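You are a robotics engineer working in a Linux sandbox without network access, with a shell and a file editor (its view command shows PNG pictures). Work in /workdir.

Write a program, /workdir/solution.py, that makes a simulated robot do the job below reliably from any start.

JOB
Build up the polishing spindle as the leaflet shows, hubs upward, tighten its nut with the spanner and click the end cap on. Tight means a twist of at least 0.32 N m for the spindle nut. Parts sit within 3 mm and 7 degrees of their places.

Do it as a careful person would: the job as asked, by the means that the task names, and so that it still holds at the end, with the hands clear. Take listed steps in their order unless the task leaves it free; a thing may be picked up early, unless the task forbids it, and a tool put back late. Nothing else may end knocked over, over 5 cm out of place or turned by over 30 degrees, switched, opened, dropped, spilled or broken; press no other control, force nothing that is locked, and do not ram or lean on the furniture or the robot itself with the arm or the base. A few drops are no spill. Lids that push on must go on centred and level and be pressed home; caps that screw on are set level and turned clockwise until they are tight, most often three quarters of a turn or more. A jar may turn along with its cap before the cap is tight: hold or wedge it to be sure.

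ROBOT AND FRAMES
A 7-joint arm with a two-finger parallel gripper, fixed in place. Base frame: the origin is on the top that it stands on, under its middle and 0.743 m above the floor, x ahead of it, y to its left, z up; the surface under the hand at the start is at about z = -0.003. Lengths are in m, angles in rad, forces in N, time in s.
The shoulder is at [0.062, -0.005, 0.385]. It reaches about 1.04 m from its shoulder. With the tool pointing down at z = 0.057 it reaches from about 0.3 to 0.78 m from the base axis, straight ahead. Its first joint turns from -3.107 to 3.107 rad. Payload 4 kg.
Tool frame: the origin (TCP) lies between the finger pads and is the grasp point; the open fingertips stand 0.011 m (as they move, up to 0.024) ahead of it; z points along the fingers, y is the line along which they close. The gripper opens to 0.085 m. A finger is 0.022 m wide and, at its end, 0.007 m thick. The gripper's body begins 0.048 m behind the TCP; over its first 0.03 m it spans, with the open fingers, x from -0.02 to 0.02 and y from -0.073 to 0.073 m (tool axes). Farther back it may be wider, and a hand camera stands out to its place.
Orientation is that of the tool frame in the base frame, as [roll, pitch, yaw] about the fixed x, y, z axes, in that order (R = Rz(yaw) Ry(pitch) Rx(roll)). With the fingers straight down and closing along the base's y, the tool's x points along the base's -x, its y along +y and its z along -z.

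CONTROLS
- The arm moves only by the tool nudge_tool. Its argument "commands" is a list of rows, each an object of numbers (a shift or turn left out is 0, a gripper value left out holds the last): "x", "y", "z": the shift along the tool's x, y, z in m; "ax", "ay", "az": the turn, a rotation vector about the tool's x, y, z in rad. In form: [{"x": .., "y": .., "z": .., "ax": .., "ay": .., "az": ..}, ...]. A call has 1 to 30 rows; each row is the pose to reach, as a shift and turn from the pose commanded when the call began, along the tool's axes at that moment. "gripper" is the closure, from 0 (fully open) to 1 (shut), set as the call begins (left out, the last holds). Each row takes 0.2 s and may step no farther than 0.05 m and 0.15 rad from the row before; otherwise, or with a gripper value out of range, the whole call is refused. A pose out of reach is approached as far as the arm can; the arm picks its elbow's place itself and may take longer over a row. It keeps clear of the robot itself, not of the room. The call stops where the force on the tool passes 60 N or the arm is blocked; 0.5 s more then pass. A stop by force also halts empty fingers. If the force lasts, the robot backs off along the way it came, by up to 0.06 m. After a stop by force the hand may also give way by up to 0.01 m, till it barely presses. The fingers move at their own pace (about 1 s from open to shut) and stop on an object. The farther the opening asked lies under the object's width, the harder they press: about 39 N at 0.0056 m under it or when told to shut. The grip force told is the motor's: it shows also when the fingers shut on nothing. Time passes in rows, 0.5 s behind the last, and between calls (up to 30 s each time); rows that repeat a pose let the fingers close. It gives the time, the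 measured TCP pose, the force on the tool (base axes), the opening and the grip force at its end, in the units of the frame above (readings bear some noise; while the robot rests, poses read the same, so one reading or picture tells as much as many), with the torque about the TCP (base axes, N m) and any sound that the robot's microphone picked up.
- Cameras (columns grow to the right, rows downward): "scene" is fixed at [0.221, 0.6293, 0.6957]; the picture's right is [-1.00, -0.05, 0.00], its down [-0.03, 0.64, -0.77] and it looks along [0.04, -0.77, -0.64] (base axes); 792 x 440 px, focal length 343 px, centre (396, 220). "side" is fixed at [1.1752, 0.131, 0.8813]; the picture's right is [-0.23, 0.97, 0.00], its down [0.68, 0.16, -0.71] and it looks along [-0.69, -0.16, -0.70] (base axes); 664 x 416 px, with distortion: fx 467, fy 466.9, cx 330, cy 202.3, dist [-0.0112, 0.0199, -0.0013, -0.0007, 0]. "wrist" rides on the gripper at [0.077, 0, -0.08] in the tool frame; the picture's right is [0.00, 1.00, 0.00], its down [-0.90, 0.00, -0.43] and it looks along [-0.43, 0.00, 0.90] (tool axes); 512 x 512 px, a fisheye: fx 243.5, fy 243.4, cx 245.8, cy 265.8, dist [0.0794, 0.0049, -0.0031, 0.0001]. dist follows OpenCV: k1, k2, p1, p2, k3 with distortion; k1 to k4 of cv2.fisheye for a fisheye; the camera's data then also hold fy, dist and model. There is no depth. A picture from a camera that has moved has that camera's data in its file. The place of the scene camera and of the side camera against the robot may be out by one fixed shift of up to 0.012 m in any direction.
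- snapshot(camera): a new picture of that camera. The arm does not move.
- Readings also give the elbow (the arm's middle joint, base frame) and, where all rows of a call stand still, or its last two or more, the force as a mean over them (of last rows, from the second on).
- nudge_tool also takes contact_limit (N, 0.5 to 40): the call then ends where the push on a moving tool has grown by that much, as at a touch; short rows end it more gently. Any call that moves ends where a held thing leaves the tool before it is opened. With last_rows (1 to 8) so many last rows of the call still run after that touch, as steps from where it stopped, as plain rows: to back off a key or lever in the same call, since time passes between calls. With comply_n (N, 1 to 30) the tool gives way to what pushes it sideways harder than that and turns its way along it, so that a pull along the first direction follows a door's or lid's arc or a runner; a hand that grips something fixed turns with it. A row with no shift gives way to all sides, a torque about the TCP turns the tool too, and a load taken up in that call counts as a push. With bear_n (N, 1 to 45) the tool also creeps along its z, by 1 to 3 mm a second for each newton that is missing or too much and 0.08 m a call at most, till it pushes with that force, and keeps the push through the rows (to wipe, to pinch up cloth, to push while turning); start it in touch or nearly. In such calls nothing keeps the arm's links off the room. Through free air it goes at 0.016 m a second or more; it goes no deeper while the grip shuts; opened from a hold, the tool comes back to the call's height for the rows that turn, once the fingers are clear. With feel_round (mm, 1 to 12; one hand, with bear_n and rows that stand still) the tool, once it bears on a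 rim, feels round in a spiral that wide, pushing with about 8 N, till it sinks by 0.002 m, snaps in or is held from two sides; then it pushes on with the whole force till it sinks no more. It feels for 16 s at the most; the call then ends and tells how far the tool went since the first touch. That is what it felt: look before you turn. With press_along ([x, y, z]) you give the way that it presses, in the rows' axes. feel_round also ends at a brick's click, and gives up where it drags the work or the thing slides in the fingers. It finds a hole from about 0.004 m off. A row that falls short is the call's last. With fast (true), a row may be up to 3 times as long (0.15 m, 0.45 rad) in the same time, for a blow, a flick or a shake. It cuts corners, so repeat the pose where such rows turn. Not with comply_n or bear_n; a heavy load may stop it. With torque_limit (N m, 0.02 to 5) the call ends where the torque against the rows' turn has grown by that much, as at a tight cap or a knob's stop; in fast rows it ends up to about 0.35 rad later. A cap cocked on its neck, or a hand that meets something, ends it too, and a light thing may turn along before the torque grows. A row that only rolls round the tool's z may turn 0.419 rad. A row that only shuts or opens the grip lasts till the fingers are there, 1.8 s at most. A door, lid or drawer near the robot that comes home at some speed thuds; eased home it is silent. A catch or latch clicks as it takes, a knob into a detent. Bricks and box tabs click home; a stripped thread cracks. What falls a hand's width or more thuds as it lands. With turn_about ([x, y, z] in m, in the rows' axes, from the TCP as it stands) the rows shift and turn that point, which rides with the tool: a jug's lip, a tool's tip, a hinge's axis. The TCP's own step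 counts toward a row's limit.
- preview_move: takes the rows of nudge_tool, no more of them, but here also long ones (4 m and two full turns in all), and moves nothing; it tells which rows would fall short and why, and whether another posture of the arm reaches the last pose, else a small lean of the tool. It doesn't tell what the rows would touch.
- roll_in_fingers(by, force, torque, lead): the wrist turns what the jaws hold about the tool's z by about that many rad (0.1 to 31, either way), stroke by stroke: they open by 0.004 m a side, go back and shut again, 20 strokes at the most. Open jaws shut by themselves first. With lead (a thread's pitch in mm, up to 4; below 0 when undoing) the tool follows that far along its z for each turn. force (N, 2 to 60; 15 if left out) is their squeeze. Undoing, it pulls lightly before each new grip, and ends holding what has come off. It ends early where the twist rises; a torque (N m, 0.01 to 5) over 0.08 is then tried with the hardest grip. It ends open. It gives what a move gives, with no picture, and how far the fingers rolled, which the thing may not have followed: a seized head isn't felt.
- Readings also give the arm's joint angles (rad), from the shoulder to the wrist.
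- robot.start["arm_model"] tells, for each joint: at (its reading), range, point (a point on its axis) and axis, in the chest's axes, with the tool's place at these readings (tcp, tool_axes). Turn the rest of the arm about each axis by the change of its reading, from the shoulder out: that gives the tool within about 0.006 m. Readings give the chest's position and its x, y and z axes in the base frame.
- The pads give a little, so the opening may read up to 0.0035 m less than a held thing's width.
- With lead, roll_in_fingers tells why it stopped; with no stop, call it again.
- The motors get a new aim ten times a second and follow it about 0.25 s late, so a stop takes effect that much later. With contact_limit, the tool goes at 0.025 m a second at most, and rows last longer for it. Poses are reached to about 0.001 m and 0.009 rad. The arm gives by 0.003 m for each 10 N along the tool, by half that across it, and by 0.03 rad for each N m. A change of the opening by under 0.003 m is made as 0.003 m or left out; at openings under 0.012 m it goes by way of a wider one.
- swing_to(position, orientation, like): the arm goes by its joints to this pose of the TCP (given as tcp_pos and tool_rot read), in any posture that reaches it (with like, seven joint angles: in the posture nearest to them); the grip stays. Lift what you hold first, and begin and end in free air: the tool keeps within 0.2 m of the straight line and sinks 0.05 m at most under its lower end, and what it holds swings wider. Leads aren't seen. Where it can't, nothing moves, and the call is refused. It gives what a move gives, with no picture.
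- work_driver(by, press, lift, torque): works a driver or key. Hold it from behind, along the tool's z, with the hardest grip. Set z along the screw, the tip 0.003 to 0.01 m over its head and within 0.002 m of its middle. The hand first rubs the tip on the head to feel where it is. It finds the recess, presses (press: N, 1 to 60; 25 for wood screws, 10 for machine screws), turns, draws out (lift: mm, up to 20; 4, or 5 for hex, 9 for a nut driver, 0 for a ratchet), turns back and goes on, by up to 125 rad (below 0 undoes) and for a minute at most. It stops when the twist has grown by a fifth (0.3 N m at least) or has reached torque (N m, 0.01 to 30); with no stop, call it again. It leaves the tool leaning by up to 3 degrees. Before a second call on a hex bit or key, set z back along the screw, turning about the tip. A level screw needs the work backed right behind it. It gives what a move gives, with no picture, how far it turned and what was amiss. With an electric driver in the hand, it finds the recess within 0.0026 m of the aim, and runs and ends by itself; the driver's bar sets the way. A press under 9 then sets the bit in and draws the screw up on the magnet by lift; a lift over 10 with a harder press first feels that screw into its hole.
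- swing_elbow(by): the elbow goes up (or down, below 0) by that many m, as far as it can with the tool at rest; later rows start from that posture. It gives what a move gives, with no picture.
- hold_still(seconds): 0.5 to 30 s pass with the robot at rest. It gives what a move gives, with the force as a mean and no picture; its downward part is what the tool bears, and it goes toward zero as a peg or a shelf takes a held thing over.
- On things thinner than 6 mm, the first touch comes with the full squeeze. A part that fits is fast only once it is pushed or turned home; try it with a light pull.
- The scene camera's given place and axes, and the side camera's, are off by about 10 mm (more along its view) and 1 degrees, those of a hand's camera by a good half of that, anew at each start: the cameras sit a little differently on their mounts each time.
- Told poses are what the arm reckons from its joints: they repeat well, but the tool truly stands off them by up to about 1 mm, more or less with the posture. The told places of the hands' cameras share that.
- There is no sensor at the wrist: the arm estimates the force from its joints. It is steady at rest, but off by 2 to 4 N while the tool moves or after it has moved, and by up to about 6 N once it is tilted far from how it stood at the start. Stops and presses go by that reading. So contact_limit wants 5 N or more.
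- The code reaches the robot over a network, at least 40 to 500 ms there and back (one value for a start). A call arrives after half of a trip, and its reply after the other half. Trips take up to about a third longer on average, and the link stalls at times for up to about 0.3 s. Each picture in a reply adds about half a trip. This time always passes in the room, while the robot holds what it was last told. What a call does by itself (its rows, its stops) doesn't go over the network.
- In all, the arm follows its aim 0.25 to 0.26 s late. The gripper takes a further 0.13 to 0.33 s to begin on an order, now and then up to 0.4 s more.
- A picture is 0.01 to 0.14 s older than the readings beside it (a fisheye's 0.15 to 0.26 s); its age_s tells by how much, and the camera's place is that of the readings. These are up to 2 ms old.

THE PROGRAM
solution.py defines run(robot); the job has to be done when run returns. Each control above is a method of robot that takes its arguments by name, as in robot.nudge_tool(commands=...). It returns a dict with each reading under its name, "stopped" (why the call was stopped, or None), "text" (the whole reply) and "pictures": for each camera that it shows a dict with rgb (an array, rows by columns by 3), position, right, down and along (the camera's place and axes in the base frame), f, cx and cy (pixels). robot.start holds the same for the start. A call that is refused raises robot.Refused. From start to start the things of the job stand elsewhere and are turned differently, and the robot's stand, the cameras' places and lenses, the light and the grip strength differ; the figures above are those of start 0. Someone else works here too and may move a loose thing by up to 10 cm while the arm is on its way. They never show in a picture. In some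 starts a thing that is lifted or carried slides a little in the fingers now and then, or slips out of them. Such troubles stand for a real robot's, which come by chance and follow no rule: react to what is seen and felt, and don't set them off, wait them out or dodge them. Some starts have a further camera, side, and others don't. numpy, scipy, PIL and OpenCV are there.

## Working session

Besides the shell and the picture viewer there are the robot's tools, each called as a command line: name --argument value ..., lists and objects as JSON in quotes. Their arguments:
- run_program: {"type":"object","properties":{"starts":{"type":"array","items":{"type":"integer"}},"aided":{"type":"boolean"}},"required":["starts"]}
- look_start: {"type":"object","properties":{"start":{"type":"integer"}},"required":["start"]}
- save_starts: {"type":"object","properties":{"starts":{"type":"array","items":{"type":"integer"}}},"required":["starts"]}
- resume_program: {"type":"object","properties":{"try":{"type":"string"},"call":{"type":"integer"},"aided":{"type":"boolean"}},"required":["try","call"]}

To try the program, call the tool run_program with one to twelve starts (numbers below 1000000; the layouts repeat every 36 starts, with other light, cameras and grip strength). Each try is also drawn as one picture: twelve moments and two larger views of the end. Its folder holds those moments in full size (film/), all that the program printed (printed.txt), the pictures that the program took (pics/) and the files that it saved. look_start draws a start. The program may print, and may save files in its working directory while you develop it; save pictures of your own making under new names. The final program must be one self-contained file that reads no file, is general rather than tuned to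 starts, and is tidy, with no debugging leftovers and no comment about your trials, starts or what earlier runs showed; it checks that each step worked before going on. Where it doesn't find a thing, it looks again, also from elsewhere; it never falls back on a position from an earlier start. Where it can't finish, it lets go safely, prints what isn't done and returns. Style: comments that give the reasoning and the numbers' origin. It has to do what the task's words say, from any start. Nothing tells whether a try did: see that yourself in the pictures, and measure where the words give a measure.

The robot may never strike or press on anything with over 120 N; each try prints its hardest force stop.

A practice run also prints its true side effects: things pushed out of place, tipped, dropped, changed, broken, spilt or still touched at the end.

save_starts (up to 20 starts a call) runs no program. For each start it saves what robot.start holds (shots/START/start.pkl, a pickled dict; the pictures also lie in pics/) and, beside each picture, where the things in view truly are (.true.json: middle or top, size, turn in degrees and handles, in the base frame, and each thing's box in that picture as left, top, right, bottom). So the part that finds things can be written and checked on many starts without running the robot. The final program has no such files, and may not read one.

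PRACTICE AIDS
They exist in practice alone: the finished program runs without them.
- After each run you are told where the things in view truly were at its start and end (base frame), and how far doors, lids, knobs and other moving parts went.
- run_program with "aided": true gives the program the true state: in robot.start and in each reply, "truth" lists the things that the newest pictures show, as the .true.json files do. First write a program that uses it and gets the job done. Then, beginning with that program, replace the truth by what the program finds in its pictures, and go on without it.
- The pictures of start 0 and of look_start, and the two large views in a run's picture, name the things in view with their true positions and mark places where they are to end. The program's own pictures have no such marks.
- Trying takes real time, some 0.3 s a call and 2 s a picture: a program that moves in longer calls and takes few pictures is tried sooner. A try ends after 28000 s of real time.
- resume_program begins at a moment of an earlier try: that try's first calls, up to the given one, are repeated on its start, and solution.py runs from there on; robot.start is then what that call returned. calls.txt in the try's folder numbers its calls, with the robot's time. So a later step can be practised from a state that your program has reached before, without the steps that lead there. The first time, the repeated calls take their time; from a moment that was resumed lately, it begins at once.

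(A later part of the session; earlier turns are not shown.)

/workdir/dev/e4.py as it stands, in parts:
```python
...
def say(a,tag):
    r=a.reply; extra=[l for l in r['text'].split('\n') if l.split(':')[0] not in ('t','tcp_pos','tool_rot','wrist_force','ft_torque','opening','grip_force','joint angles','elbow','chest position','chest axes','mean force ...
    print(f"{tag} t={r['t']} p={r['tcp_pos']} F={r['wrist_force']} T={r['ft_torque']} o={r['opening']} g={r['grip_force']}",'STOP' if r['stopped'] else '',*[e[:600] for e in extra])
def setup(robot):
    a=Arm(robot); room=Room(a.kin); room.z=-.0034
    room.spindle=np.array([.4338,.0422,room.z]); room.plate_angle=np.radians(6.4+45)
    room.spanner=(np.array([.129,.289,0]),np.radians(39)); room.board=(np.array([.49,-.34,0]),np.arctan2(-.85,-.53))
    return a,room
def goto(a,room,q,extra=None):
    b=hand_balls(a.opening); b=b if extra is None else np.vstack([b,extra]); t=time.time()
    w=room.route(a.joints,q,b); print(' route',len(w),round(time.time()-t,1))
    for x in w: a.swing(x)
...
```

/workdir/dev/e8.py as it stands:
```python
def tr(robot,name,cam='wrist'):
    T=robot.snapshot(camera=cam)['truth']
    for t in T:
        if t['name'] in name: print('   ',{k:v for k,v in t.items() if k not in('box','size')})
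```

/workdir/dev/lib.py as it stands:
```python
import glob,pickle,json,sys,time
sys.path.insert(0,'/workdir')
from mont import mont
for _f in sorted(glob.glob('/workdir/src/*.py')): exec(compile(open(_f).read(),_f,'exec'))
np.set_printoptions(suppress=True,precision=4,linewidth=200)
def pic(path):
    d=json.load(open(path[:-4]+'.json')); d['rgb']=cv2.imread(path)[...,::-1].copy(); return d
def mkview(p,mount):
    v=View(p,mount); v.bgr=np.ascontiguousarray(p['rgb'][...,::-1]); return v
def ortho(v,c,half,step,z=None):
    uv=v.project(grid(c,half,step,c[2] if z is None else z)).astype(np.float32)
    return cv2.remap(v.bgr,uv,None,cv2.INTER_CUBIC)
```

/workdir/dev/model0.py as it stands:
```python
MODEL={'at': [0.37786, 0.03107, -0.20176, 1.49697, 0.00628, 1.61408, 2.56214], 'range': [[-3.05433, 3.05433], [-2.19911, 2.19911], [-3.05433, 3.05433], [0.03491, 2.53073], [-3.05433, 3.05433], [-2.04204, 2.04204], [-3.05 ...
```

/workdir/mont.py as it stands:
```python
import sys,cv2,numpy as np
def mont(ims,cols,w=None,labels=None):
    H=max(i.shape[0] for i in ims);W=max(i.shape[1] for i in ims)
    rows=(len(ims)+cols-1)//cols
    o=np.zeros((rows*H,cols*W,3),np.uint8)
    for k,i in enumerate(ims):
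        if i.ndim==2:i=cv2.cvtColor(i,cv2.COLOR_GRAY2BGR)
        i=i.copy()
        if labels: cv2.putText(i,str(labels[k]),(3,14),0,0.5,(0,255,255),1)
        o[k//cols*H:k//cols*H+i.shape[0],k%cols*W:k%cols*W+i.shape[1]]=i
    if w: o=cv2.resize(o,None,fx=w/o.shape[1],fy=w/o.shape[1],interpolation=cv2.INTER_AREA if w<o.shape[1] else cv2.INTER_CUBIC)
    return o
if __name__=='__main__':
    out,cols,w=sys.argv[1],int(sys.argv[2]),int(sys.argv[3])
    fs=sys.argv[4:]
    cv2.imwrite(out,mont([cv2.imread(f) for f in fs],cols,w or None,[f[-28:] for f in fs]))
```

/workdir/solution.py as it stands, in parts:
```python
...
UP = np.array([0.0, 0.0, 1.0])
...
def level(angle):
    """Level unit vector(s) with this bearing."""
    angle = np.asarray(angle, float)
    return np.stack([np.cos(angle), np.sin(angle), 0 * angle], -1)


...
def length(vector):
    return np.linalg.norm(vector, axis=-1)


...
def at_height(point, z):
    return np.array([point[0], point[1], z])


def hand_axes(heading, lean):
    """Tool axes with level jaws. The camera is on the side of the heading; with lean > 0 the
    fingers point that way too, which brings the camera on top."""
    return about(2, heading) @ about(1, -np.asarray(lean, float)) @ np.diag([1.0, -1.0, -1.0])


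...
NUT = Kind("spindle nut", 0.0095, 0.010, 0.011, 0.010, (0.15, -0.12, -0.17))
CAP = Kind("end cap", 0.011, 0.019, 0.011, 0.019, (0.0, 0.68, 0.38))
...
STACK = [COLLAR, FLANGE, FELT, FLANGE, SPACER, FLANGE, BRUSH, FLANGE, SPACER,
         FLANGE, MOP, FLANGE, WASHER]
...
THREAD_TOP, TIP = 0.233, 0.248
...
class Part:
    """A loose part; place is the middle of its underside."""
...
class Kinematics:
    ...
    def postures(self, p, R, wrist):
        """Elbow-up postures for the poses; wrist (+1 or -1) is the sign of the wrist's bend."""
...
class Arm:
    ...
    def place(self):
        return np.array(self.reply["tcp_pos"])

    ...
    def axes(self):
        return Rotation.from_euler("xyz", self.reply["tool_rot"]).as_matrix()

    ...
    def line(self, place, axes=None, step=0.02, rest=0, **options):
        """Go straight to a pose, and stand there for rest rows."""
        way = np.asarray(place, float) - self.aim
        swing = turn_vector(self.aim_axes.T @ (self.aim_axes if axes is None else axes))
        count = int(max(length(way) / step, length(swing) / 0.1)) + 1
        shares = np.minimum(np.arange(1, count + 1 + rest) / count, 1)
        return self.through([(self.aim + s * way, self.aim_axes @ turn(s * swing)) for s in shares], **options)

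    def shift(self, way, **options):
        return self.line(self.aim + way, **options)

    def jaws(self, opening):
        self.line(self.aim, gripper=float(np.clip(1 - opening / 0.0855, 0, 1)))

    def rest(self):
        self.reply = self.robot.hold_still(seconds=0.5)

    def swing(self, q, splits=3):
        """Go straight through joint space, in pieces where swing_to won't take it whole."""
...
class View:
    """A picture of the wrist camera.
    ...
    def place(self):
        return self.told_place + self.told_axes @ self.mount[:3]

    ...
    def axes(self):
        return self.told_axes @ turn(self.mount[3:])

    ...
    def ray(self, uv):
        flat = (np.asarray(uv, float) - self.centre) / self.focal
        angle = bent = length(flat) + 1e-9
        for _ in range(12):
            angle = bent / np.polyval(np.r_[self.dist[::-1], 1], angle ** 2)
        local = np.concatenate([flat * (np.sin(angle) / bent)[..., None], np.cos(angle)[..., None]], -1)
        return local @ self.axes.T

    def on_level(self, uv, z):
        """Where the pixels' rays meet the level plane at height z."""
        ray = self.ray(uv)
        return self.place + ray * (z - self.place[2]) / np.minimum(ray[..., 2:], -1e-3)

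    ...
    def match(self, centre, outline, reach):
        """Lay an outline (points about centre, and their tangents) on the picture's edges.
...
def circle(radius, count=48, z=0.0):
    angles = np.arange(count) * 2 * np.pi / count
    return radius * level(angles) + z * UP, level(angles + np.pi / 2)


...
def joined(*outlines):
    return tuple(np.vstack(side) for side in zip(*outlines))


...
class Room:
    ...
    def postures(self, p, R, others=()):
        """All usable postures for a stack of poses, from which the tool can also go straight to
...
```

resume_program --try "runs/014_start0" --call 272 --aided true

```text
start 0: the program ran to its end; ended at 679 s after 19 calls; force stops 0; side effects: spindle spanner is still touched; picture: runs/016_start0/film.png
truly, at the start (base frame, m): shaft collar middle [0.659, -0.07, 0.003], turned 132.0 degrees; flange middle [0.595, -0.012, 0.001], turned 62.0 degrees; felt wheel middle [0.647, 0.081, 0.011], turned -141.0 degrees; flange middle [0.357, 0.146, 0.001], turned 112.0 degrees; spacer middle [0.79, -0.134, 0.006], turned -130.0 degrees; flange middle [0.545, 0.182, 0.001], turned 144.0 degrees; brush wheel middle [0.536, -0.124, 0.011], turned 42.0 degrees; flange middle [0.194, 0.146, 0.001], turned 159.0 degrees; spacer middle [0.32, 0.236, 0.006], turned 6.0 degrees; flange middle [0.389, -0.089, 0.001], turned 172.0 degrees; mop wheel middle [0.228, -0.003, 0.011], turned -122.0 degrees; flange middle [0.523, 0.099, 0.001], turned -124.0 degrees; thrust washer middle [0.318, 0.051, 0.001], turned 163.0 degrees; spindle nut middle [0.345, 0.385, 0.001], turned 162.0 degrees; end cap middle [0.4, 0.197, 0.006], turned 102.0 degrees
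truly, at the end (base frame, m): felt wheel middle [0.434, 0.042, 0.062], turned -112.0 degrees; flange middle [0.434, 0.042, 0.08], turned 145.0 degrees; brush wheel middle [0.434, 0.042, 0.125], turned 42.0 degrees; flange middle [0.434, 0.042, 0.208], turned 119.0 degrees; flange middle [0.434, 0.042, 0.144], turned 163.0 degrees; mop wheel middle [0.434, 0.042, 0.189], turned -97.0 degrees; thrust washer middle [0.434, 0.042, 0.216], turned 159.0 degrees; spindle nut middle [0.434, 0.042, 0.226], turned 126.0 degrees; end cap middle [0.4, 0.197, 0.006], turned 102.0 degrees; spanner middle [0.435, -0.062, 0.275], turned -90.0 degrees; leaflet middle [0.445, -0.403, 0.129], turned 146.0 degrees
r3 t=650.0 p=[0.4345, 0.0415, 0.2445] F=[2.0, -1.2, 0.5] T=[0.18, 0.3, 0.02] o=0.0291 g=0.0  fingers rolled: 3.91 strokes: 3
    {'name': 'spindle nut', 'centre': [0.434, 0.042, 0.226], 'yaw': 126.0, 'tilt': 0, 'foot_top_z': [0.221, 0.231]}
    {'name': 'spindle nut', 'centre': [0.434, 0.042, 0.226], 'yaw': 126.0, 'tilt': 0, 'foot_top_z': [0.221, 0.231]}
[[[ 1.34  0.69 -0.    2.35  0.    0.1  -0.68]
  [ 1.34  0.89 -0.    2.34  0.   -0.09 -0.68]]]
 route 1 0.0
    {'name': 'spanner', 'centre': [0.129, 0.289, 0.011], 'yaw': -141.0, 'tilt': 2, 'foot_top_z': [0.005, 0.017], 'handles': [[0.128, 0.289, 0.011]]}
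    {'name': 'spanner rest', 'centre': [0.129, 0.289, 0.003], 'yaw': -141.0, 'tilt': 0, 'foot_top_z': [-0.003, 0.009]}
down t=660.8 p=[0.1276, 0.2912, 0.0269] F=[0.9, -0.5, 0.9] T=[0.06, 0.02, 0.3] o=0.04 g=0.0 
grip t=662.4 p=[0.1276, 0.2911, 0.027] F=[0.7, -0.6, 1.2] T=[0.07, -0.03, 0.32] o=0.018 g=38.7 
    {'name': 'spanner', 'centre': [0.128, 0.29, 0.011], 'yaw': -141.0, 'tilt': 2, 'foot_top_z': [0.005, 0.017], 'handles': [[0.127, 0.29, 0.011]]}
    {'name': 'spanner rest', 'centre': [0.129, 0.289, 0.003], 'yaw': -141.0, 'tilt': 0, 'foot_top_z': [-0.003, 0.009]}
lift t=665.3 p=[0.1277, 0.2908, 0.0766] F=[0.7, -0.9, -1.7] T=[0.07, 0.23, -0.15] o=0.018 g=39.0 
    {'name': 'spanner', 'centre': [0.128, 0.29, 0.061], 'yaw': -141.0, 'tilt': 2, 'foot_top_z': [0.055, 0.067], 'handles': [[0.127, 0.29, 0.061]]}
    {'name': 'spanner rest', 'centre': [0.129, 0.289, 0.003], 'yaw': -141.0, 'tilt': 0, 'foot_top_z': [-0.003, 0.009]}
[[[-0.17  0.3   0.    1.9  -0.    0.93  1.74]]]
 route 1 0.0
above t=677.6 p=[0.4341, -0.0612, 0.2895] F=[1.9, 0.1, -2.2] T=[-0.01, 0.5, -0.14] o=0.018 g=38.1 
    {'name': 'spindle nut', 'centre': [0.434, 0.042, 0.226], 'yaw': 126.0, 'tilt': 0, 'foot_top_z': [0.221, 0.231]}
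    {'name': 'spanner', 'centre': [0.435, -0.062, 0.275], 'yaw': -90.0, 'tilt': 21, 'foot_top_z': [0.228, 0.322], 'handles': [[0.434, -0.063, 0.274]]}
```

View /workdir/runs/016_start0/film.png

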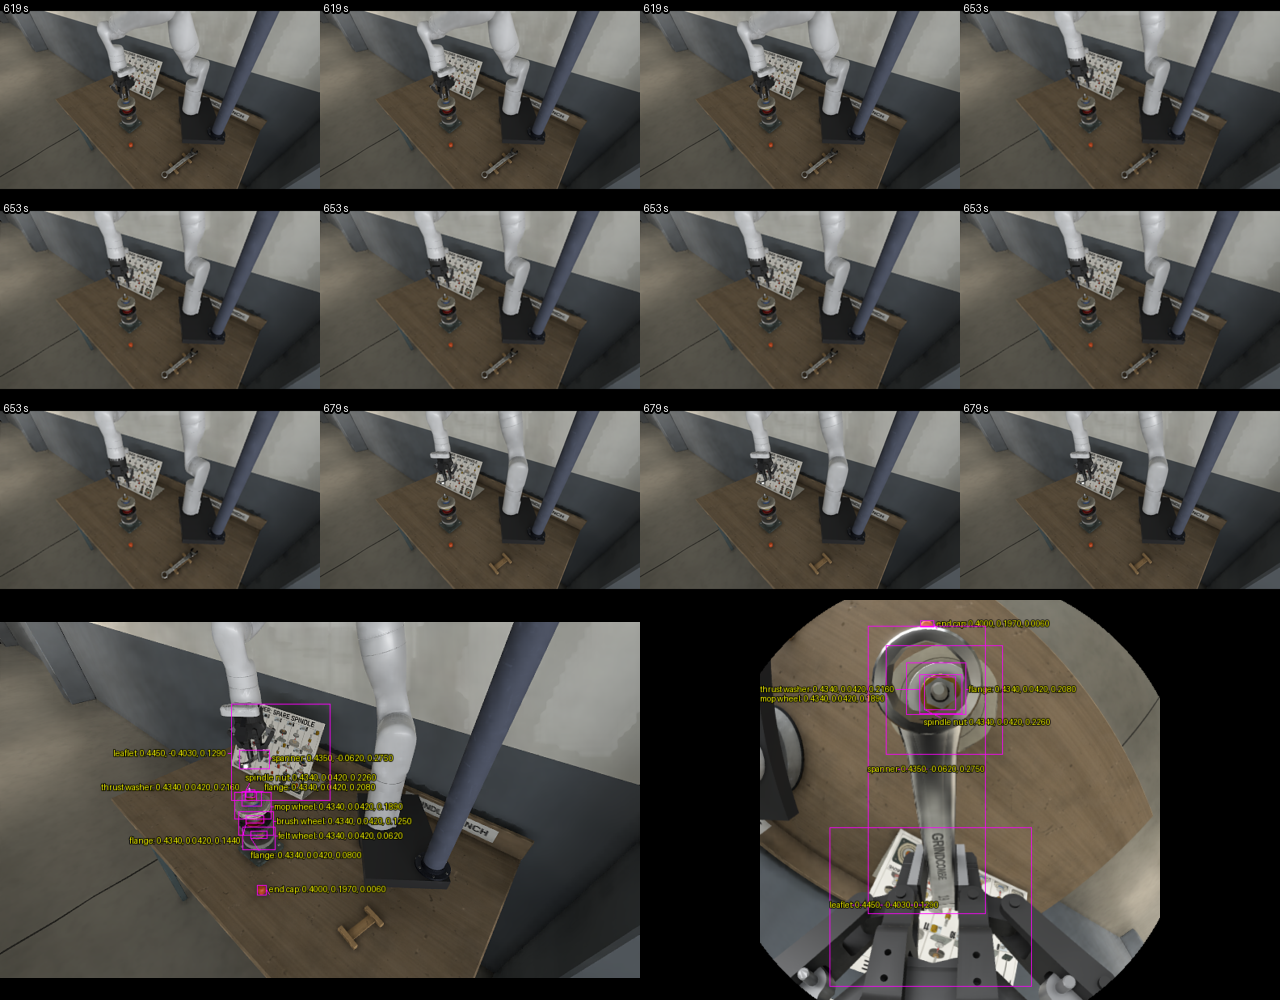

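```bash
cd /workdir; tail -20 runs/016_start0/calls.txt; ls runs/016_start0/pics; ls runs
```

```text
272 620.6 s hold_still
273 650.0 s roll_in_fingers
274 650.1 s snapshot
275 651.3 s nudge_tool
276 653.1 s nudge_tool
277 653.2 s snapshot
278 656.7 s swing_to
279 657.7 s hold_still
280 657.8 s snapshot
281 660.8 s nudge_tool
282 662.4 s nudge_tool
283 663.4 s hold_still
284 663.5 s snapshot
285 665.3 s nudge_tool
286 665.4 s snapshot
287 668.8 s nudge_tool
288 676.5 s swing_to
289 677.6 s hold_still
290 677.7 s snapshot
291 678.9 s hold_still
321_wrist.json
321_wrist.png
325_wrist.json
325_wrist.png
328_wrist.json
328_wrist.png
332_wrist.json
332_wrist.png
334_wrist.json
334_wrist.png
338_wrist.json
338_wrist.png
003_start3
004_start0
005_start0
006_start0
008_start0
008_start3
008_start9
009_start0
010_start0
011_start0
012_start0
013_start0
014_start0
015_start0
016_start0
```

```bash
cd /workdir && cat > dev/e9.py <<'EOF'
def sp(robot,a,tag):
    T=robot.snapshot(camera='wrist')['truth']
    for t in T:
        if t['name']=='spanner': print('   ',tag,a.reply['t'],((t['centre']-a.place)@a.axes*1e3).round(1),t['yaw'],t['tilt'],t['foot_top_z'],a.opening); return t
def run(robot):
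    a,room=setup(robot); room.stack=STACK+[NUT]; room.parts=[Part(CAP,[.4,.197,room.z])]
    for d in (-.012,-.02,-.006,0):
        t=sp(robot,a,'before %g'%d)
        ang=np.radians(t['yaw']+180); mid=at_height(t['centre'],room.z)+d*level(ang)
        R=hand_axes(ang,0.); p=mid+UP*(.005+.0242)
        a.line(p+.04*UP,R); a.line(p,step=.01,contact_limit=8); a.jaws(0)
        a.shift(.05*UP,rest=1); sp(robot,a,'lift')
        a.reply=robot.hold_still(seconds=8); sp(robot,a,'held')
        a.shift(.2*UP,rest=1); sp(robot,a,'up')
        q=a.joints; a.swing(q+[-.4,0,0,0,0,0,1.0]); sp(robot,a,'swung'); a.swing(q); sp(robot,a,'back')
        a.line(p+.05*UP,R); a.line(p,step=.01,contact_limit=8); a.jaws(.04); a.shift(.05*UP)
EOF
cat src/*.py dev/model0.py dev/e4.py dev/e8.py dev/e9.py > solution.py
```

```text
(no output)
```

resume_program --try "runs/016_start0" --call 279 --aided true

```text
start 0: the program ran to its end; ended at 793 s after 72 calls; force stops 0; side effects: none; picture: runs/017_start0/film.png
truly, at the start (base frame, m): shaft collar middle [0.659, -0.07, 0.003], turned 132.0 degrees; flange middle [0.595, -0.012, 0.001], turned 62.0 degrees; felt wheel middle [0.647, 0.081, 0.011], turned -141.0 degrees; flange middle [0.357, 0.146, 0.001], turned 112.0 degrees; spacer middle [0.79, -0.134, 0.006], turned -130.0 degrees; flange middle [0.545, 0.182, 0.001], turned 144.0 degrees; brush wheel middle [0.536, -0.124, 0.011], turned 42.0 degrees; flange middle [0.194, 0.146, 0.001], turned 159.0 degrees; spacer middle [0.32, 0.236, 0.006], turned 6.0 degrees; flange middle [0.389, -0.089, 0.001], turned 172.0 degrees; mop wheel middle [0.228, -0.003, 0.011], turned -122.0 degrees; flange middle [0.523, 0.099, 0.001], turned -124.0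 degrees; thrust washer middle [0.318, 0.051, 0.001], turned 163.0 degrees; spindle nut middle [0.345, 0.385, 0.001], turned 162.0 degrees; end cap middle [0.4, 0.197, 0.006], turned 102.0 degrees
truly, at the end (base frame, m): felt wheel middle [0.434, 0.042, 0.062], turned -112.0 degrees; flange middle [0.434, 0.042, 0.08], turned 145.0 degrees; brush wheel middle [0.434, 0.042, 0.125], turned 42.0 degrees; flange middle [0.434, 0.042, 0.208], turned 119.0 degrees; flange middle [0.434, 0.042, 0.144], turned 163.0 degrees; mop wheel middle [0.434, 0.042, 0.189], turned -97.0 degrees; thrust washer middle [0.434, 0.042, 0.216], turned 159.0 degrees; spindle nut middle [0.434, 0.042, 0.226], turned 126.0 degrees; end cap middle [0.4, 0.197, 0.006], turned 102.0 degrees; spanner middle [0.133, 0.288, 0.011], turned -139.0 degrees; spanner rest middle [0.129, 0.288, 0.003], turned -140.0 degrees
    before -0.012 657.7 [-0.4  2.2 75.3] -141.0 2 [0.005, 0.017] 0.04
    lift 664.0 [12.4  1.9 14.3] -141.0 1 [0.056, 0.068] 0.0183
    held 672.7 [12.4  1.9 14.2] -141.0 1 [0.056, 0.068] 0.0183
    up 675.8 [8.8 1.5 5.4] -141.0 31 [0.207, 0.336] 0.0183
    swung 679.7 [9.1 1.6 5.2] -107.0 31 [0.206, 0.336] 0.0183
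    back 683.4 [9.7 1.5 4.5] -141.0 31 [0.207, 0.336] 0.0183
    before -0.02 691.9 [12.4  0.4 65.3] -140.0 2 [0.005, 0.017] 0.0397
    lift 697.7 [20.   0.9 14.9] -139.0 1 [0.055, 0.067] 0.0189
    held 706.4 [19.4  1.7 14.7] -139.0 1 [0.055, 0.067] 0.0189
    up 709.4 [14.2  1.7 -1.2] -140.0 35 [0.204, 0.35] 0.0189
    swung 713.2 [14.2  0.9 -1.2] -106.0 35 [0.204, 0.35] 0.0189
    back 717.0 [13.9  1.1 -1.6] -139.0 35 [0.204, 0.349] 0.0189
    before -0.006 725.4 [19.7  0.2 64.7] -140.0 2 [0.005, 0.017] 0.0397
    lift 731.4 [ 5.9  1.4 14.5] -140.0 2 [0.055, 0.067] 0.018
    held 740.1 [ 5.9  1.4 14.9] -140.0 2 [0.055, 0.067] 0.018
    up 743.2 [3.5 1.5 9.5] -140.0 34 [0.197, 0.337] 0.0183
    swung 747.0 [3.3 1.4 9.2] -106.0 33 [0.197, 0.336] 0.0183
    back 750.7 [2.9 1.3 9.7] -140.0 34 [0.196, 0.336] 0.0183
    before 0 759.0 [ 7.8  0.3 73.4] -140.0 2 [0.005, 0.017] 0.04
    lift 764.8 [-0.4  0.9 15.2] -139.0 2 [0.055, 0.068] 0.018
    held 773.5 [-0.4  1.  15.1] -139.0 2 [0.055, 0.068] 0.018
    up 776.6 [-1.   1.6 13.5] -140.0 34 [0.193, 0.334] 0.0183
    swung 780.4 [-1.4  1.3 13.2] -105.0 34 [0.193, 0.334] 0.0183
    back 784.2 [-1.4  1.4 12.9] -140.0 34 [0.193, 0.334] 0.0183
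```

```bash
cd /workdir && cat >> dev/e8.py <<'EOF'
def sp(robot,a,tag):
    r=robot.snapshot(camera='wrist'); T=r['truth']; sp.view=View(r['pictures']['wrist'],MOUNT0)
    n=[(t['yaw'],t['foot_top_z']) for t in T if t['name']=='spindle nut']
    for t in T:
        if t['name']=='spanner': print('   ',tag,a.reply['t'],((t['centre']-a.place)@a.axes*1e3).round(1),t['yaw'],t['tilt'],t['foot_top_z'],a.opening,'nut',n); return t
MOUNT0=np.array([0.0065,-0.0079,0.0019,0.0002,0.0095,0.0025])
EOF
cat > dev/e9.py <<'EOF'
def run(robot):
    a,room=setup(robot); room.stack=STACK+[NUT]; room.parts=[Part(CAP,[.4,.197,room.z])]
    ang=np.radians(37.7); mid=np.array([.129,.289,room.z])+.0024*level(np.radians(129))-.008*level(ang)
    R=hand_axes(ang,0.); p=mid+UP*(.005+.0242)
    a.line(p+.04*UP,R); a.line(p,step=.01,contact_limit=8); a.jaws(0); a.rest(); sp(robot,a,'grip')
    a.shift(.025*UP); a.shift(.08*level(ang)); a.shift(.28*UP,rest=2); sp(robot,a,'up')
    H=np.radians(np.array([96.])); R=hand_axes(H,0*H); p=room.spindle+UP*(TIP+.035)-.112*level(H)
    i,ch=room.postures(p,R); print(ch.round(2))
    ex=np.array([[x,0,.016,.02] for x in np.linspace(-.11,.11,8)])
    goto(a,room,ch[0,0],ex); a.line(p[0],rest=2); say(a,'above'); sp(robot,a,'above'); a.rest()
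EOF
cat src/*.py dev/model0.py dev/e4.py dev/e8.py dev/e9.py > solution.py
```

```text
(no output)
```

resume_program --try "runs/016_start0" --call 279 --aided true

```text
start 0: the program ran to its end; ended at 681 s after 13 calls; force stops 0; side effects: spindle spanner is still touched; picture: runs/018_start0/film.png
truly, at the start (base frame, m): shaft collar middle [0.659, -0.07, 0.003], turned 132.0 degrees; flange middle [0.595, -0.012, 0.001], turned 62.0 degrees; felt wheel middle [0.647, 0.081, 0.011], turned -141.0 degrees; flange middle [0.357, 0.146, 0.001], turned 112.0 degrees; spacer middle [0.79, -0.134, 0.006], turned -130.0 degrees; flange middle [0.545, 0.182, 0.001], turned 144.0 degrees; brush wheel middle [0.536, -0.124, 0.011], turned 42.0 degrees; flange middle [0.194, 0.146, 0.001], turned 159.0 degrees; spacer middle [0.32, 0.236, 0.006], turned 6.0 degrees; flange middle [0.389, -0.089, 0.001], turned 172.0 degrees; mop wheel middle [0.228, -0.003, 0.011], turned -122.0 degrees; flange middle [0.523, 0.099, 0.001], turned -124.0 degrees; thrust washer middle [0.318, 0.051, 0.001], turned 163.0 degrees; spindle nut middle [0.345, 0.385, 0.001], turned 162.0 degrees; end cap middle [0.4, 0.197, 0.006], turned 102.0 degrees
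truly, at the end (base frame, m): felt wheel middle [0.434, 0.042, 0.062], turned -112.0 degrees; flange middle [0.434, 0.042, 0.08], turned 145.0 degrees; brush wheel middle [0.434, 0.042, 0.125], turned 42.0 degrees; flange middle [0.434, 0.042, 0.208], turned 119.0 degrees; flange middle [0.434, 0.042, 0.144], turned 163.0 degrees; mop wheel middle [0.434, 0.042, 0.189], turned -97.0 degrees; thrust washer middle [0.434, 0.042, 0.216], turned 159.0 degrees; spindle nut middle [0.434, 0.042, 0.226], turned 126.0 degrees; end cap middle [0.4, 0.197, 0.006], turned 102.0 degrees; spanner middle [0.446, -0.062, 0.265], turned -83.0 degrees; leaflet middle [0.445, -0.403, 0.129], turned 146.0 degrees
    grip 663.5 [ 7.9  1.3 14.9] -141.0 2 [0.005, 0.017] 0.018 nut [(126.0, [0.221, 0.231])]
    up 670.1 [ 7.8  1.5 14.4] -141.0 2 [0.311, 0.323] 0.018 nut [(126.0, [0.221, 0.231])]
[[[-0.18  0.35  0.    1.88 -0.    0.92  1.86]]]
 route 1 0.0
above t=679.2 p=[0.446, -0.0691, 0.2794] F=[2.1, -0.5, -1.0] T=[0.02, 0.47, 0.07] o=0.018 g=38.7 
    above 679.2 [ 7.1  0.8 14.4] -83.0 2 [0.259, 0.271] 0.018 nut [(126.0, [0.221, 0.231])]
```

```bash
cd /workdir/dev && tail -2 ../runs/018_start0/calls.txt; cat > t4.py <<'EOF'
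from lib import *
M=np.array([0.0065,-0.0079,0.0019,0.0002,0.0095,0.0025])
fs=sorted(glob.glob('../runs/018_start0/pics/*wrist.png')); V=[mkview(pic(f),M) for f in fs]
c0=np.array([.129,.289,.011])+.1036*level(np.radians(39))
ims=[V[0].bgr,V[2].bgr,ortho(V[0],c0,.02,.00008),ortho(V[2],[.4338,.0422,.265],.02,.00008),ortho(V[2],[.4338,.0422,.231],.02,.00008),ortho(V[2],[.4338,.0422,.2446],.02,.00008)]
cv2.imwrite('../tmp/a.png',mont(ims,3,500))
EOF
python t4.py
```

```text
291 679.3 s snapshot
292 680.5 s hold_still
```

View /workdir/tmp/a.png

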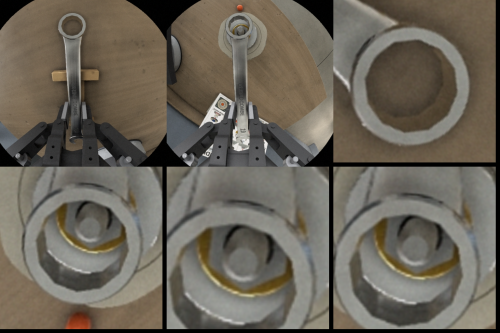

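```bash
cd /workdir/dev && cat ../mont.py; sed -i 's/mont(ims,3,500)/mont(ims,3,1500)/' t4.py; python t4.py
```

```text
import sys,cv2,numpy as np
def mont(ims,cols,w=None,labels=None):
    H=max(i.shape[0] for i in ims);W=max(i.shape[1] for i in ims)
    rows=(len(ims)+cols-1)//cols
    o=np.zeros((rows*H,cols*W,3),np.uint8)
    for k,i in enumerate(ims):
        if i.ndim==2:i=cv2.cvtColor(i,cv2.COLOR_GRAY2BGR)
        i=i.copy()
        if labels: cv2.putText(i,str(labels[k]),(3,14),0,0.5,(0,255,255),1)
        o[k//cols*H:k//cols*H+i.shape[0],k%cols*W:k%cols*W+i.shape[1]]=i
    if w: o=cv2.resize(o,None,fx=w/o.shape[1],fy=w/o.shape[1],interpolation=cv2.INTER_AREA if w<o.shape[1] else cv2.INTER_CUBIC)
    return o
if __name__=='__main__':
    out,cols,w=sys.argv[1],int(sys.argv[2]),int(sys.argv[3])
    fs=sys.argv[4:]
    cv2.imwrite(out,mont([cv2.imread(f) for f in fs],cols,w or None,[f[-28:] for f in fs]))
```

View /workdir/tmp/a.png

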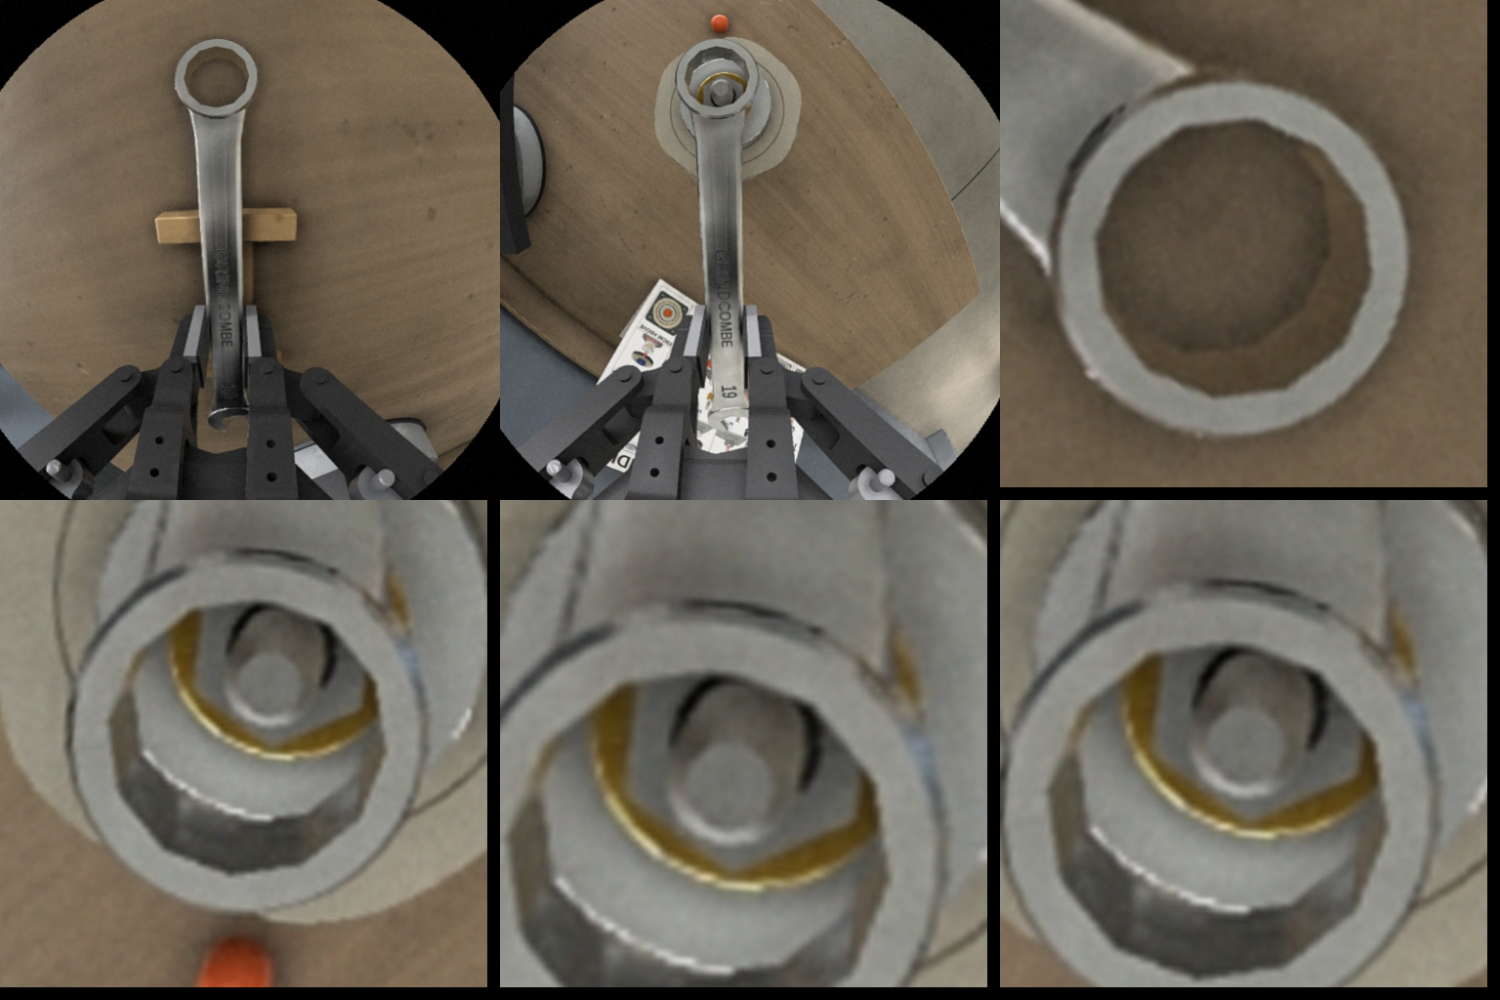

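```bash
cd /workdir && cat > dev/e9.py <<'EOF'
def ring(a):
    v=sp.view; c=a.place+a.axes@[.112,0,.013]
    m=v.match(c,joined(circle(.0141),circle(.0113)),.008); p=v.on_level(m.pixel,c[2]); r=(p-a.place)@a.axes
    print('     ring',(r*1e3).round(1),round(m.size,3),round(m.share,2)); return r
def run(robot):
    a,room=setup(robot); sp(robot,a,'s'); r=ring(a)
    h=np.radians(96); top=room.spindle+UP*.2325
    pose=lambda h,dz=0:(top+dz*UP-hand_axes(h,0.)@r,hand_axes(h,0.))
    for dz in (.03,.012,.006,.003,0):
        a.line(*pose(h,dz),step=.003,rest=2,contact_limit=8); say(a,'dz%g'%dz); sp(robot,a,''); ring(a)
    def twist():
        F=a.force; return round(np.cross(a.place-top,F)[2],2),round(np.cross(a.place-top,F)[2]+a.reply['ft_torque'][2],2)
    for i in range(18):
        h-=np.radians(10 if i<4 else 2.5)
        a.line(*pose(h),step=.002,rest=3); print(round(np.degrees(h),1),a.force,a.reply['ft_torque'],twist(),a.reply['stopped'],a.reply.get('sound')); sp(robot,a,'')
        if length(a.force)>30: break
    print(a.reply['text'])
EOF
cat src/*.py dev/model0.py dev/e4.py dev/e8.py dev/e9.py > solution.py
```

```text
(no output)
```

resume_program --try "runs/018_start0" --call 292 --aided true

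```text
start 0: the program ran to its end; ended at 725 s after 41 calls; force stops 0; side effects: spindle spanner is still touched; picture: runs/019_start0/film.png
truly, at the start (base frame, m): shaft collar middle [0.659, -0.07, 0.003], turned 132.0 degrees; flange middle [0.595, -0.012, 0.001], turned 62.0 degrees; felt wheel middle [0.647, 0.081, 0.011], turned -141.0 degrees; flange middle [0.357, 0.146, 0.001], turned 112.0 degrees; spacer middle [0.79, -0.134, 0.006], turned -130.0 degrees; flange middle [0.545, 0.182, 0.001], turned 144.0 degrees; brush wheel middle [0.536, -0.124, 0.011], turned 42.0 degrees; flange middle [0.194, 0.146, 0.001], turned 159.0 degrees; spacer middle [0.32, 0.236, 0.006], turned 6.0 degrees; flange middle [0.389, -0.089, 0.001], turned 172.0 degrees; mop wheel middle [0.228, -0.003, 0.011], turned -122.0 degrees; flange middle [0.523, 0.099, 0.001], turned -124.0 degrees; thrust washer middle [0.318, 0.051, 0.001], turned 163.0 degrees; spindle nut middle [0.345, 0.385, 0.001], turned 162.0 degrees; end cap middle [0.4, 0.197, 0.006], turned 102.0 degrees
truly, at the end (base frame, m): felt wheel middle [0.434, 0.042, 0.062], turned -112.0 degrees; flange middle [0.434, 0.042, 0.08], turned 145.0 degrees; brush wheel middle [0.434, 0.042, 0.125], turned 42.0 degrees; flange middle [0.434, 0.042, 0.208], turned 119.0 degrees; flange middle [0.434, 0.042, 0.144], turned 163.0 degrees; mop wheel middle [0.434, 0.042, 0.189], turned -97.0 degrees; thrust washer middle [0.434, 0.042, 0.216], turned 159.0 degrees; spindle nut middle [0.434, 0.042, 0.225], turned 70.0 degrees; end cap middle [0.4, 0.197, 0.006], turned 102.0 degrees; spanner middle [0.353, -0.02, 0.23], turned -143.0 degrees; leaflet middle [0.445, -0.403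, 0.129], turned 146.0 degrees
2 [ 7.8  1.3 13.7] -123.0 3 [0.216, 0.24] 0.018 nut [(89.0, [0.221, 0.23])]
53.5 [ 4.14  0.97 -0.11] [0.07, 0.07, 0.19] (np.float64(0.31), np.float64(0.5)) None None
     705.1 [ 8.1  0.7 14. ] -125.0 3 [0.216, 0.24] 0.018 nut [(87.0, [0.221, 0.23])]
51.0 [ 4.93  0.81 -1.7 ] [0.28, 0.01, 0.16] (np.float64(0.37), np.float64(0.53)) None None
     707.1 [ 7.9  1.4 13.6] -128.0 3 [0.216, 0.24] 0.018 nut [(84.0, [0.221, 0.23])]
48.5 [ 5.38  0.18 -1.46] [0.29, 0.09, 0.02] (np.float64(0.44), np.float64(0.46)) None None
     709.0 [ 7.7  0.3 14.1] -130.0 3 [0.216, 0.24] 0.018 nut [(82.0, [0.221, 0.23])]
46.0 [ 5.26 -1.54 -1.09] [0.3, 0.09, 0.02] (np.float64(0.54), np.float64(0.56)) None None
     711.0 [ 7.3  1.3 14. ] -132.0 3 [0.216, 0.24] 0.018 nut [(80.0, [0.221, 0.23])]
43.5 [ 6.33 -1.   -2.42] [0.05, 0.29, 0.13] (np.float64(0.57), np.float64(0.7)) None None
     713.0 [ 7.4  1.1 13.4] -135.0 3 [0.217, 0.24] 0.018 nut [(77.0, [0.221, 0.23])]
41.0 [ 4.77 -1.99 -0.81] [0.07, -0.02, 0.32] (np.float64(0.51), np.float64(0.83)) None None
     714.9 [ 8.   0.8 13.5] -137.0 3 [0.217, 0.24] 0.018 nut [(75.0, [0.221, 0.23])]
38.5 [ 5.85 -1.33 -0.56] [0.25, 0.0, 0.3] (np.float64(0.52), np.float64(0.82)) None None
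     716.9 [ 7.6  1.1 13.6] -140.0 3 [0.217, 0.24] 0.018 nut [(72.0, [0.221, 0.23])]
36.0 [ 7.38 -2.59 -0.43] [-0.03, 0.25, 0.38] (np.float64(0.72), np.float64(1.1)) None None
     718.8 [ 8.   1.3 13.9] -142.0 3 [0.218, 0.24] 0.018 nut [(70.0, [0.221, 0.23])]
33.5 [  8.38 -12.25  -0.14] [-0.11, 0.04, 0.87] (np.float64(1.63), np.float64(2.5)) None None
     720.8 [ 7.2  0.9 13.8] -142.0 3 [0.218, 0.24] 0.0183 nut [(70.0, [0.221, 0.23])]
31.0 [ 13.45 -19.48  -1.61] [-0.29, 0.08, 1.06] (np.float64(2.59), np.float64(3.65)) None None
     722.7 [ 7.4  0.1 13.8] -142.0 2 [0.22, 0.24] 0.0195 nut [(70.0, [0.221, 0.23])]
28.5 [ 15.42 -28.78  -1.5 ] [-0.37, -0.15, 0.92] (np.float64(3.51), np.float64(4.43)) None None
     724.7 [ 6.8  0.3 14.1] -143.0 2 [0.221, 0.24] 0.0205 nut [(70.0, [0.221, 0.23])]
t: 724.7
tcp_pos: [0.3466, -0.0228, 0.244]
tool_rot: [3.106, -0.009, 0.527]
wrist_force: [15.5, -28.7, -1.4]
mean force: [15.42, -28.78, -1.5]
ft_torque: [-0.37, -0.15, 0.92]
opening: 0.0205
grip_force: 38.4
joint angles: [0.127, 0.192, 0.213, 2.272, -0.026, 0.654, 0.63]
elbow: [0.142, 0.005, 0.798]
joints allow a turn about the tool's z of: [5.236, -2.618]
chest position: [-0.0, -0.0001, 0.3848]
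chest axes: [[1.0, 0.0, -0.0001], [0.0, 1.0, 0.0002], [0.0001, -0.0002, 1.0]]
```

```bash
cd /workdir; head -26 runs/019_start0/printed.txt | cut -c1-200; python mont.py tmp/a.png 3 1500 $(ls runs/019_start0/pics/*wrist.png | sed -n '3p;6p;22p')
```

```text
    s 680.5 [ 7.1  0.8 14.4] -83.0 2 [0.259, 0.271] 0.018 nut [(126.0, [0.221, 0.231])]
     ring [110.8  -0.6  13. ] 0.981 0.66
dz0.03 t=682.3 p=[0.4455, -0.0676, 0.2725] F=[1.4, 0.6, -1.3] T=[-0.05, 0.12, 0.07] o=0.018 g=39.1 
     682.3 [ 7.5  1.2 14.5] -83.0 2 [0.252, 0.264] 0.018 nut [(126.0, [0.221, 0.231])]
     ring [111.1  -1.   13. ] 0.982 0.64
dz0.012 t=684.7 p=[0.4458, -0.0675, 0.2539] F=[0.7, -0.6, -2.6] T=[0.0, 0.17, 0.14] o=0.018 g=38.7 
     684.7 [ 7.5  1.  14.9] -83.0 2 [0.233, 0.245] 0.018 nut [(126.0, [0.221, 0.231])]
     ring [111.2  -0.6  13. ] 0.983 0.67
dz0.006 t=686.5 p=[0.4465, -0.0674, 0.2482] F=[3.2, 0.6, -0.3] T=[-0.03, 0.25, -0.02] o=0.018 g=39.2 
     686.5 [ 7.3  1.2 14.2] -83.0 1 [0.227, 0.241] 0.018 nut [(126.0, [0.221, 0.231])]
     ring [111.3  -0.9  13. ] 0.995 0.6
dz0.003 t=688.1 p=[0.4463, -0.0673, 0.2457] F=[2.8, -0.2, -0.2] T=[0.12, 0.35, 0.05] o=0.018 g=38.9 
     688.1 [ 7.1  1.4 14.7] -83.0 2 [0.223, 0.24] 0.018 nut [(126.0, [0.221, 0.231])]
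     ring [111.3  -0.5  13. ] 1.007 0.59
dz0 t=689.7 p=[0.4458, -0.0674, 0.2421] F=[3.8, -0.7, -0.1] T=[0.13, 0.46, 0.06] o=0.018 g=38.9 
     689.7 [ 7.3  0.9 14.1] -83.0 3 [0.216, 0.24] 0.018 nut [(126.0, [0.221, 0.231])]
     ring [112.7  -0.3  13. ] 1.056 0.64
86.0 [ 2.88  2.88 -0.82] [-0.03, 0.22, -0.03] (np.float64(0.3), np.float64(0.27)) None None
     693.0 [ 7.7  0.7 14.2] -93.0 3 [0.216, 0.241] 0.018 nut [(119.0, [0.221, 0.23])]
76.0 [ 2.9   2.76 -0.69] [0.35, 0.18, -0.23] (np.float64(0.24), np.float64(0.01)) None None
     696.4 [ 7.3  1.5 13.8] -103.0 3 [0.216, 0.24] 0.018 nut [(108.0, [0.221, 0.23])]
66.0 [ 3.54  2.09 -1.37] [0.09, 0.13, -0.1] (np.float64(0.27), np.float64(0.17)) None None
     699.8 [ 8.   1.2 13.7] -113.0 3 [0.216, 0.24] 0.018 nut [(99.0, [0.221, 0.23])]
56.0 [ 4.75  0.69 -0.18] [0.03, 0.19, -0.02] (np.float64(0.4), np.float64(0.38)) None None
     703.2 [ 7.8  1.3 13.7] -123.0 3 [0.216, 0.24] 0.018 nut [(89.0, [0.221, 0.23])]
53.5 [ 4.14  0.97 -0.11] [0.07, 0.07, 0.19] (np.float64(0.31), np.float64(0.5)) None None
```

View /workdir/tmp/a.png

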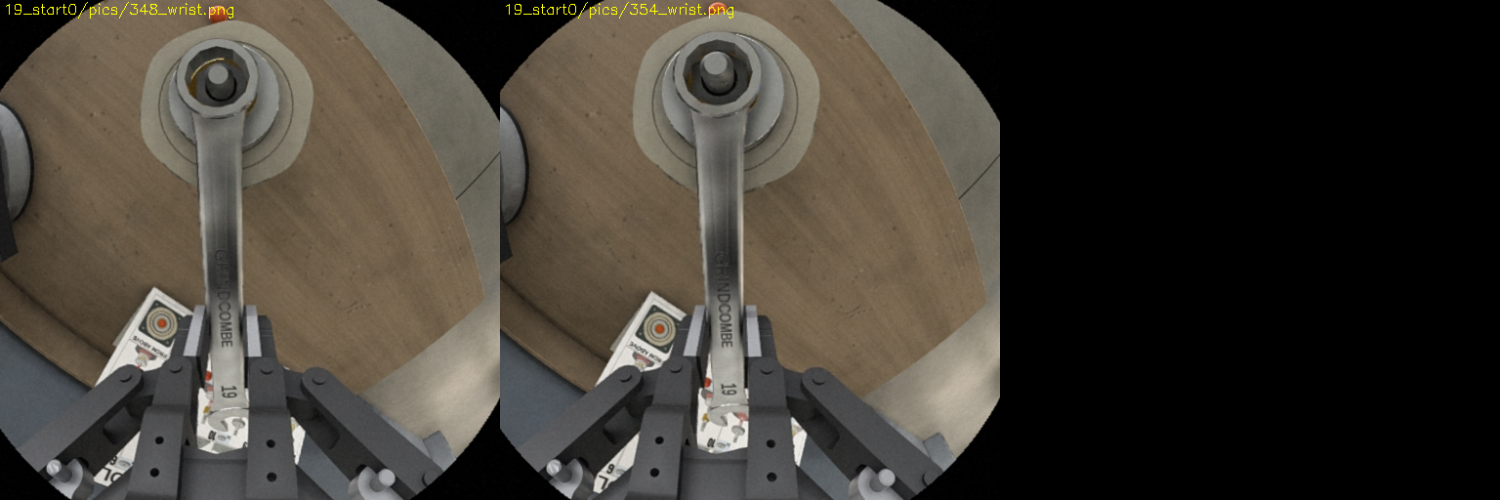

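```bash
cd /workdir && cat > dev/e9.py <<'EOF'
def ring(a):
    v=sp.view; c=a.place+a.axes@[.111,0,.009]
    m=v.match(c,joined(circle(.0133),circle(.0106)),.008); p=v.place+v.ray(m.pixel)*length(c-v.place)/m.size; r=(p-a.place)@a.axes
    print('     ring',(r*1e3).round(1),p.round(4),round(m.size,3),round(m.share,2)); return r
def run(robot):
    a,room=setup(robot); t=sp(robot,a,'s'); ring(a)
    for hd,x,y in ((126,.1105,-.0007),(111,.1105,-.0007),(96,.1092,-.0007),(96,.1118,-.0007)):
        h=np.radians(hd); r=np.array([x,y,a.place[2]-t['foot_top_z'][1]])
        pose=lambda h,z:(at_height(room.spindle,z)-hand_axes(h,0.)@r,hand_axes(h,0.))
        a.line(*pose(h,.247),step=.01,rest=2); print(hd,x,y)
        for z in (.2385,.236,.233,.230):
            a.line(*pose(h,z),step=.002,rest=2); t=sp(robot,a,z); ring(a)
            if t['foot_top_z'][1]>z+.0014: break
        a.line(*pose(h,.25),step=.003,rest=2); t=sp(robot,a,'up')
EOF
cat src/*.py dev/model0.py dev/e4.py dev/e8.py dev/e9.py > solution.py
```

```text
(no output)
```

resume_program --try "runs/018_start0" --call 292 --aided true

```text
start 0: the program ran to its end; ended at 704 s after 21 calls; force stops 0; side effects: spindle spanner is still touched; picture: runs/020_start0/film.png
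truly, at the start (base frame, m): shaft collar middle [0.659, -0.07, 0.003], turned 132.0 degrees; flange middle [0.595, -0.012, 0.001], turned 62.0 degrees; felt wheel middle [0.647, 0.081, 0.011], turned -141.0 degrees; flange middle [0.357, 0.146, 0.001], turned 112.0 degrees; spacer middle [0.79, -0.134, 0.006], turned -130.0 degrees; flange middle [0.545, 0.182, 0.001], turned 144.0 degrees; brush wheel middle [0.536, -0.124, 0.011], turned 42.0 degrees; flange middle [0.194, 0.146, 0.001], turned 159.0 degrees; spacer middle [0.32, 0.236, 0.006], turned 6.0 degrees; flange middle [0.389, -0.089, 0.001], turned 172.0 degrees; mop wheel middle [0.228, -0.003, 0.011], turned -122.0 degrees; flange middle [0.523, 0.099, 0.001], turned -124.0 degrees; thrust washer middle [0.318, 0.051, 0.001], turned 163.0 degrees; spindle nut middle [0.345, 0.385, 0.001], turned 162.0 degrees; end cap middle [0.4, 0.197, 0.006], turned 102.0 degrees
truly, at the end (base frame, m): felt wheel middle [0.434, 0.042, 0.062], turned -112.0 degrees; flange middle [0.434, 0.042, 0.08], turned 145.0 degrees; brush wheel middle [0.434, 0.042, 0.125], turned 42.0 degrees; flange middle [0.434, 0.042, 0.208], turned 119.0 degrees; flange middle [0.434, 0.042, 0.144], turned 163.0 degrees; mop wheel middle [0.434, 0.042, 0.189], turned -97.0 degrees; thrust washer middle [0.434, 0.042, 0.216], turned 159.0 degrees; spindle nut middle [0.434, 0.042, 0.226], turned 126.0 degrees; end cap middle [0.4, 0.197, 0.006], turned 102.0 degrees; spanner middle [0.447, -0.061, 0.233], turned -83.0 degrees; leaflet middle [0.445, -0.403, 0.129], turned 146.0 degrees
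    s 680.5 [ 7.1  0.8 14.4] -83.0 2 [0.259, 0.271] 0.018 nut [(126.0, [0.221, 0.231])]
     ring [109.7  -0.5   9.6] [0.4346 0.04   0.2698] 0.997 0.69
126 0.1105 -0.0007
    0.2385 685.1 [ 7.7  0.3 14.4] -53.0 2 [0.224, 0.243] 0.018 nut [(126.0, [0.221, 0.231])]
     ring [110.   -0.3   5.3] [0.4341 0.0422 0.2421] 1.044 0.74
    up 687.1 [ 7.8  1.5 13.6] -53.0 2 [0.235, 0.254] 0.018 nut [(126.0, [0.221, 0.231])]
111 0.1105 -0.0007
    0.2385 690.8 [ 7.9  0.7 13.5] -68.0 4 [0.216, 0.244] 0.018 nut [(126.0, [0.221, 0.231])]
     ring [111.    0.6   9.8] [0.4343 0.043  0.2339] 0.992 0.26
    up 692.8 [ 7.1  1.2 13.3] -68.0 4 [0.228, 0.254] 0.018 nut [(126.0, [0.221, 0.231])]
96 0.1092 -0.0007
    0.2385 696.5 [ 7.7  0.9 13. ] -83.0 6 [0.208, 0.245] 0.018 nut [(126.0, [0.221, 0.231])]
     ring [111.2  -3.3   8.3] [0.4303 0.0444 0.231 ] 1.003 0.24
    up 698.5 [ 7.6  0.8 13.3] -83.0 6 [0.219, 0.255] 0.018 nut [(126.0, [0.221, 0.231])]
96 0.1118 -0.0007
    0.2385 701.8 [ 7.3  1.3 12.7] -83.0 8 [0.2, 0.243] 0.018 nut [(126.0, [0.221, 0.231])]
     ring [114.3  -1.7  10.1] [0.4322 0.045  0.2241] 0.976 0.41
    up 703.8 [ 7.6  1.  12.7] -83.0 8 [0.212, 0.255] 0.018 nut [(126.0, [0.221, 0.231])]
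```

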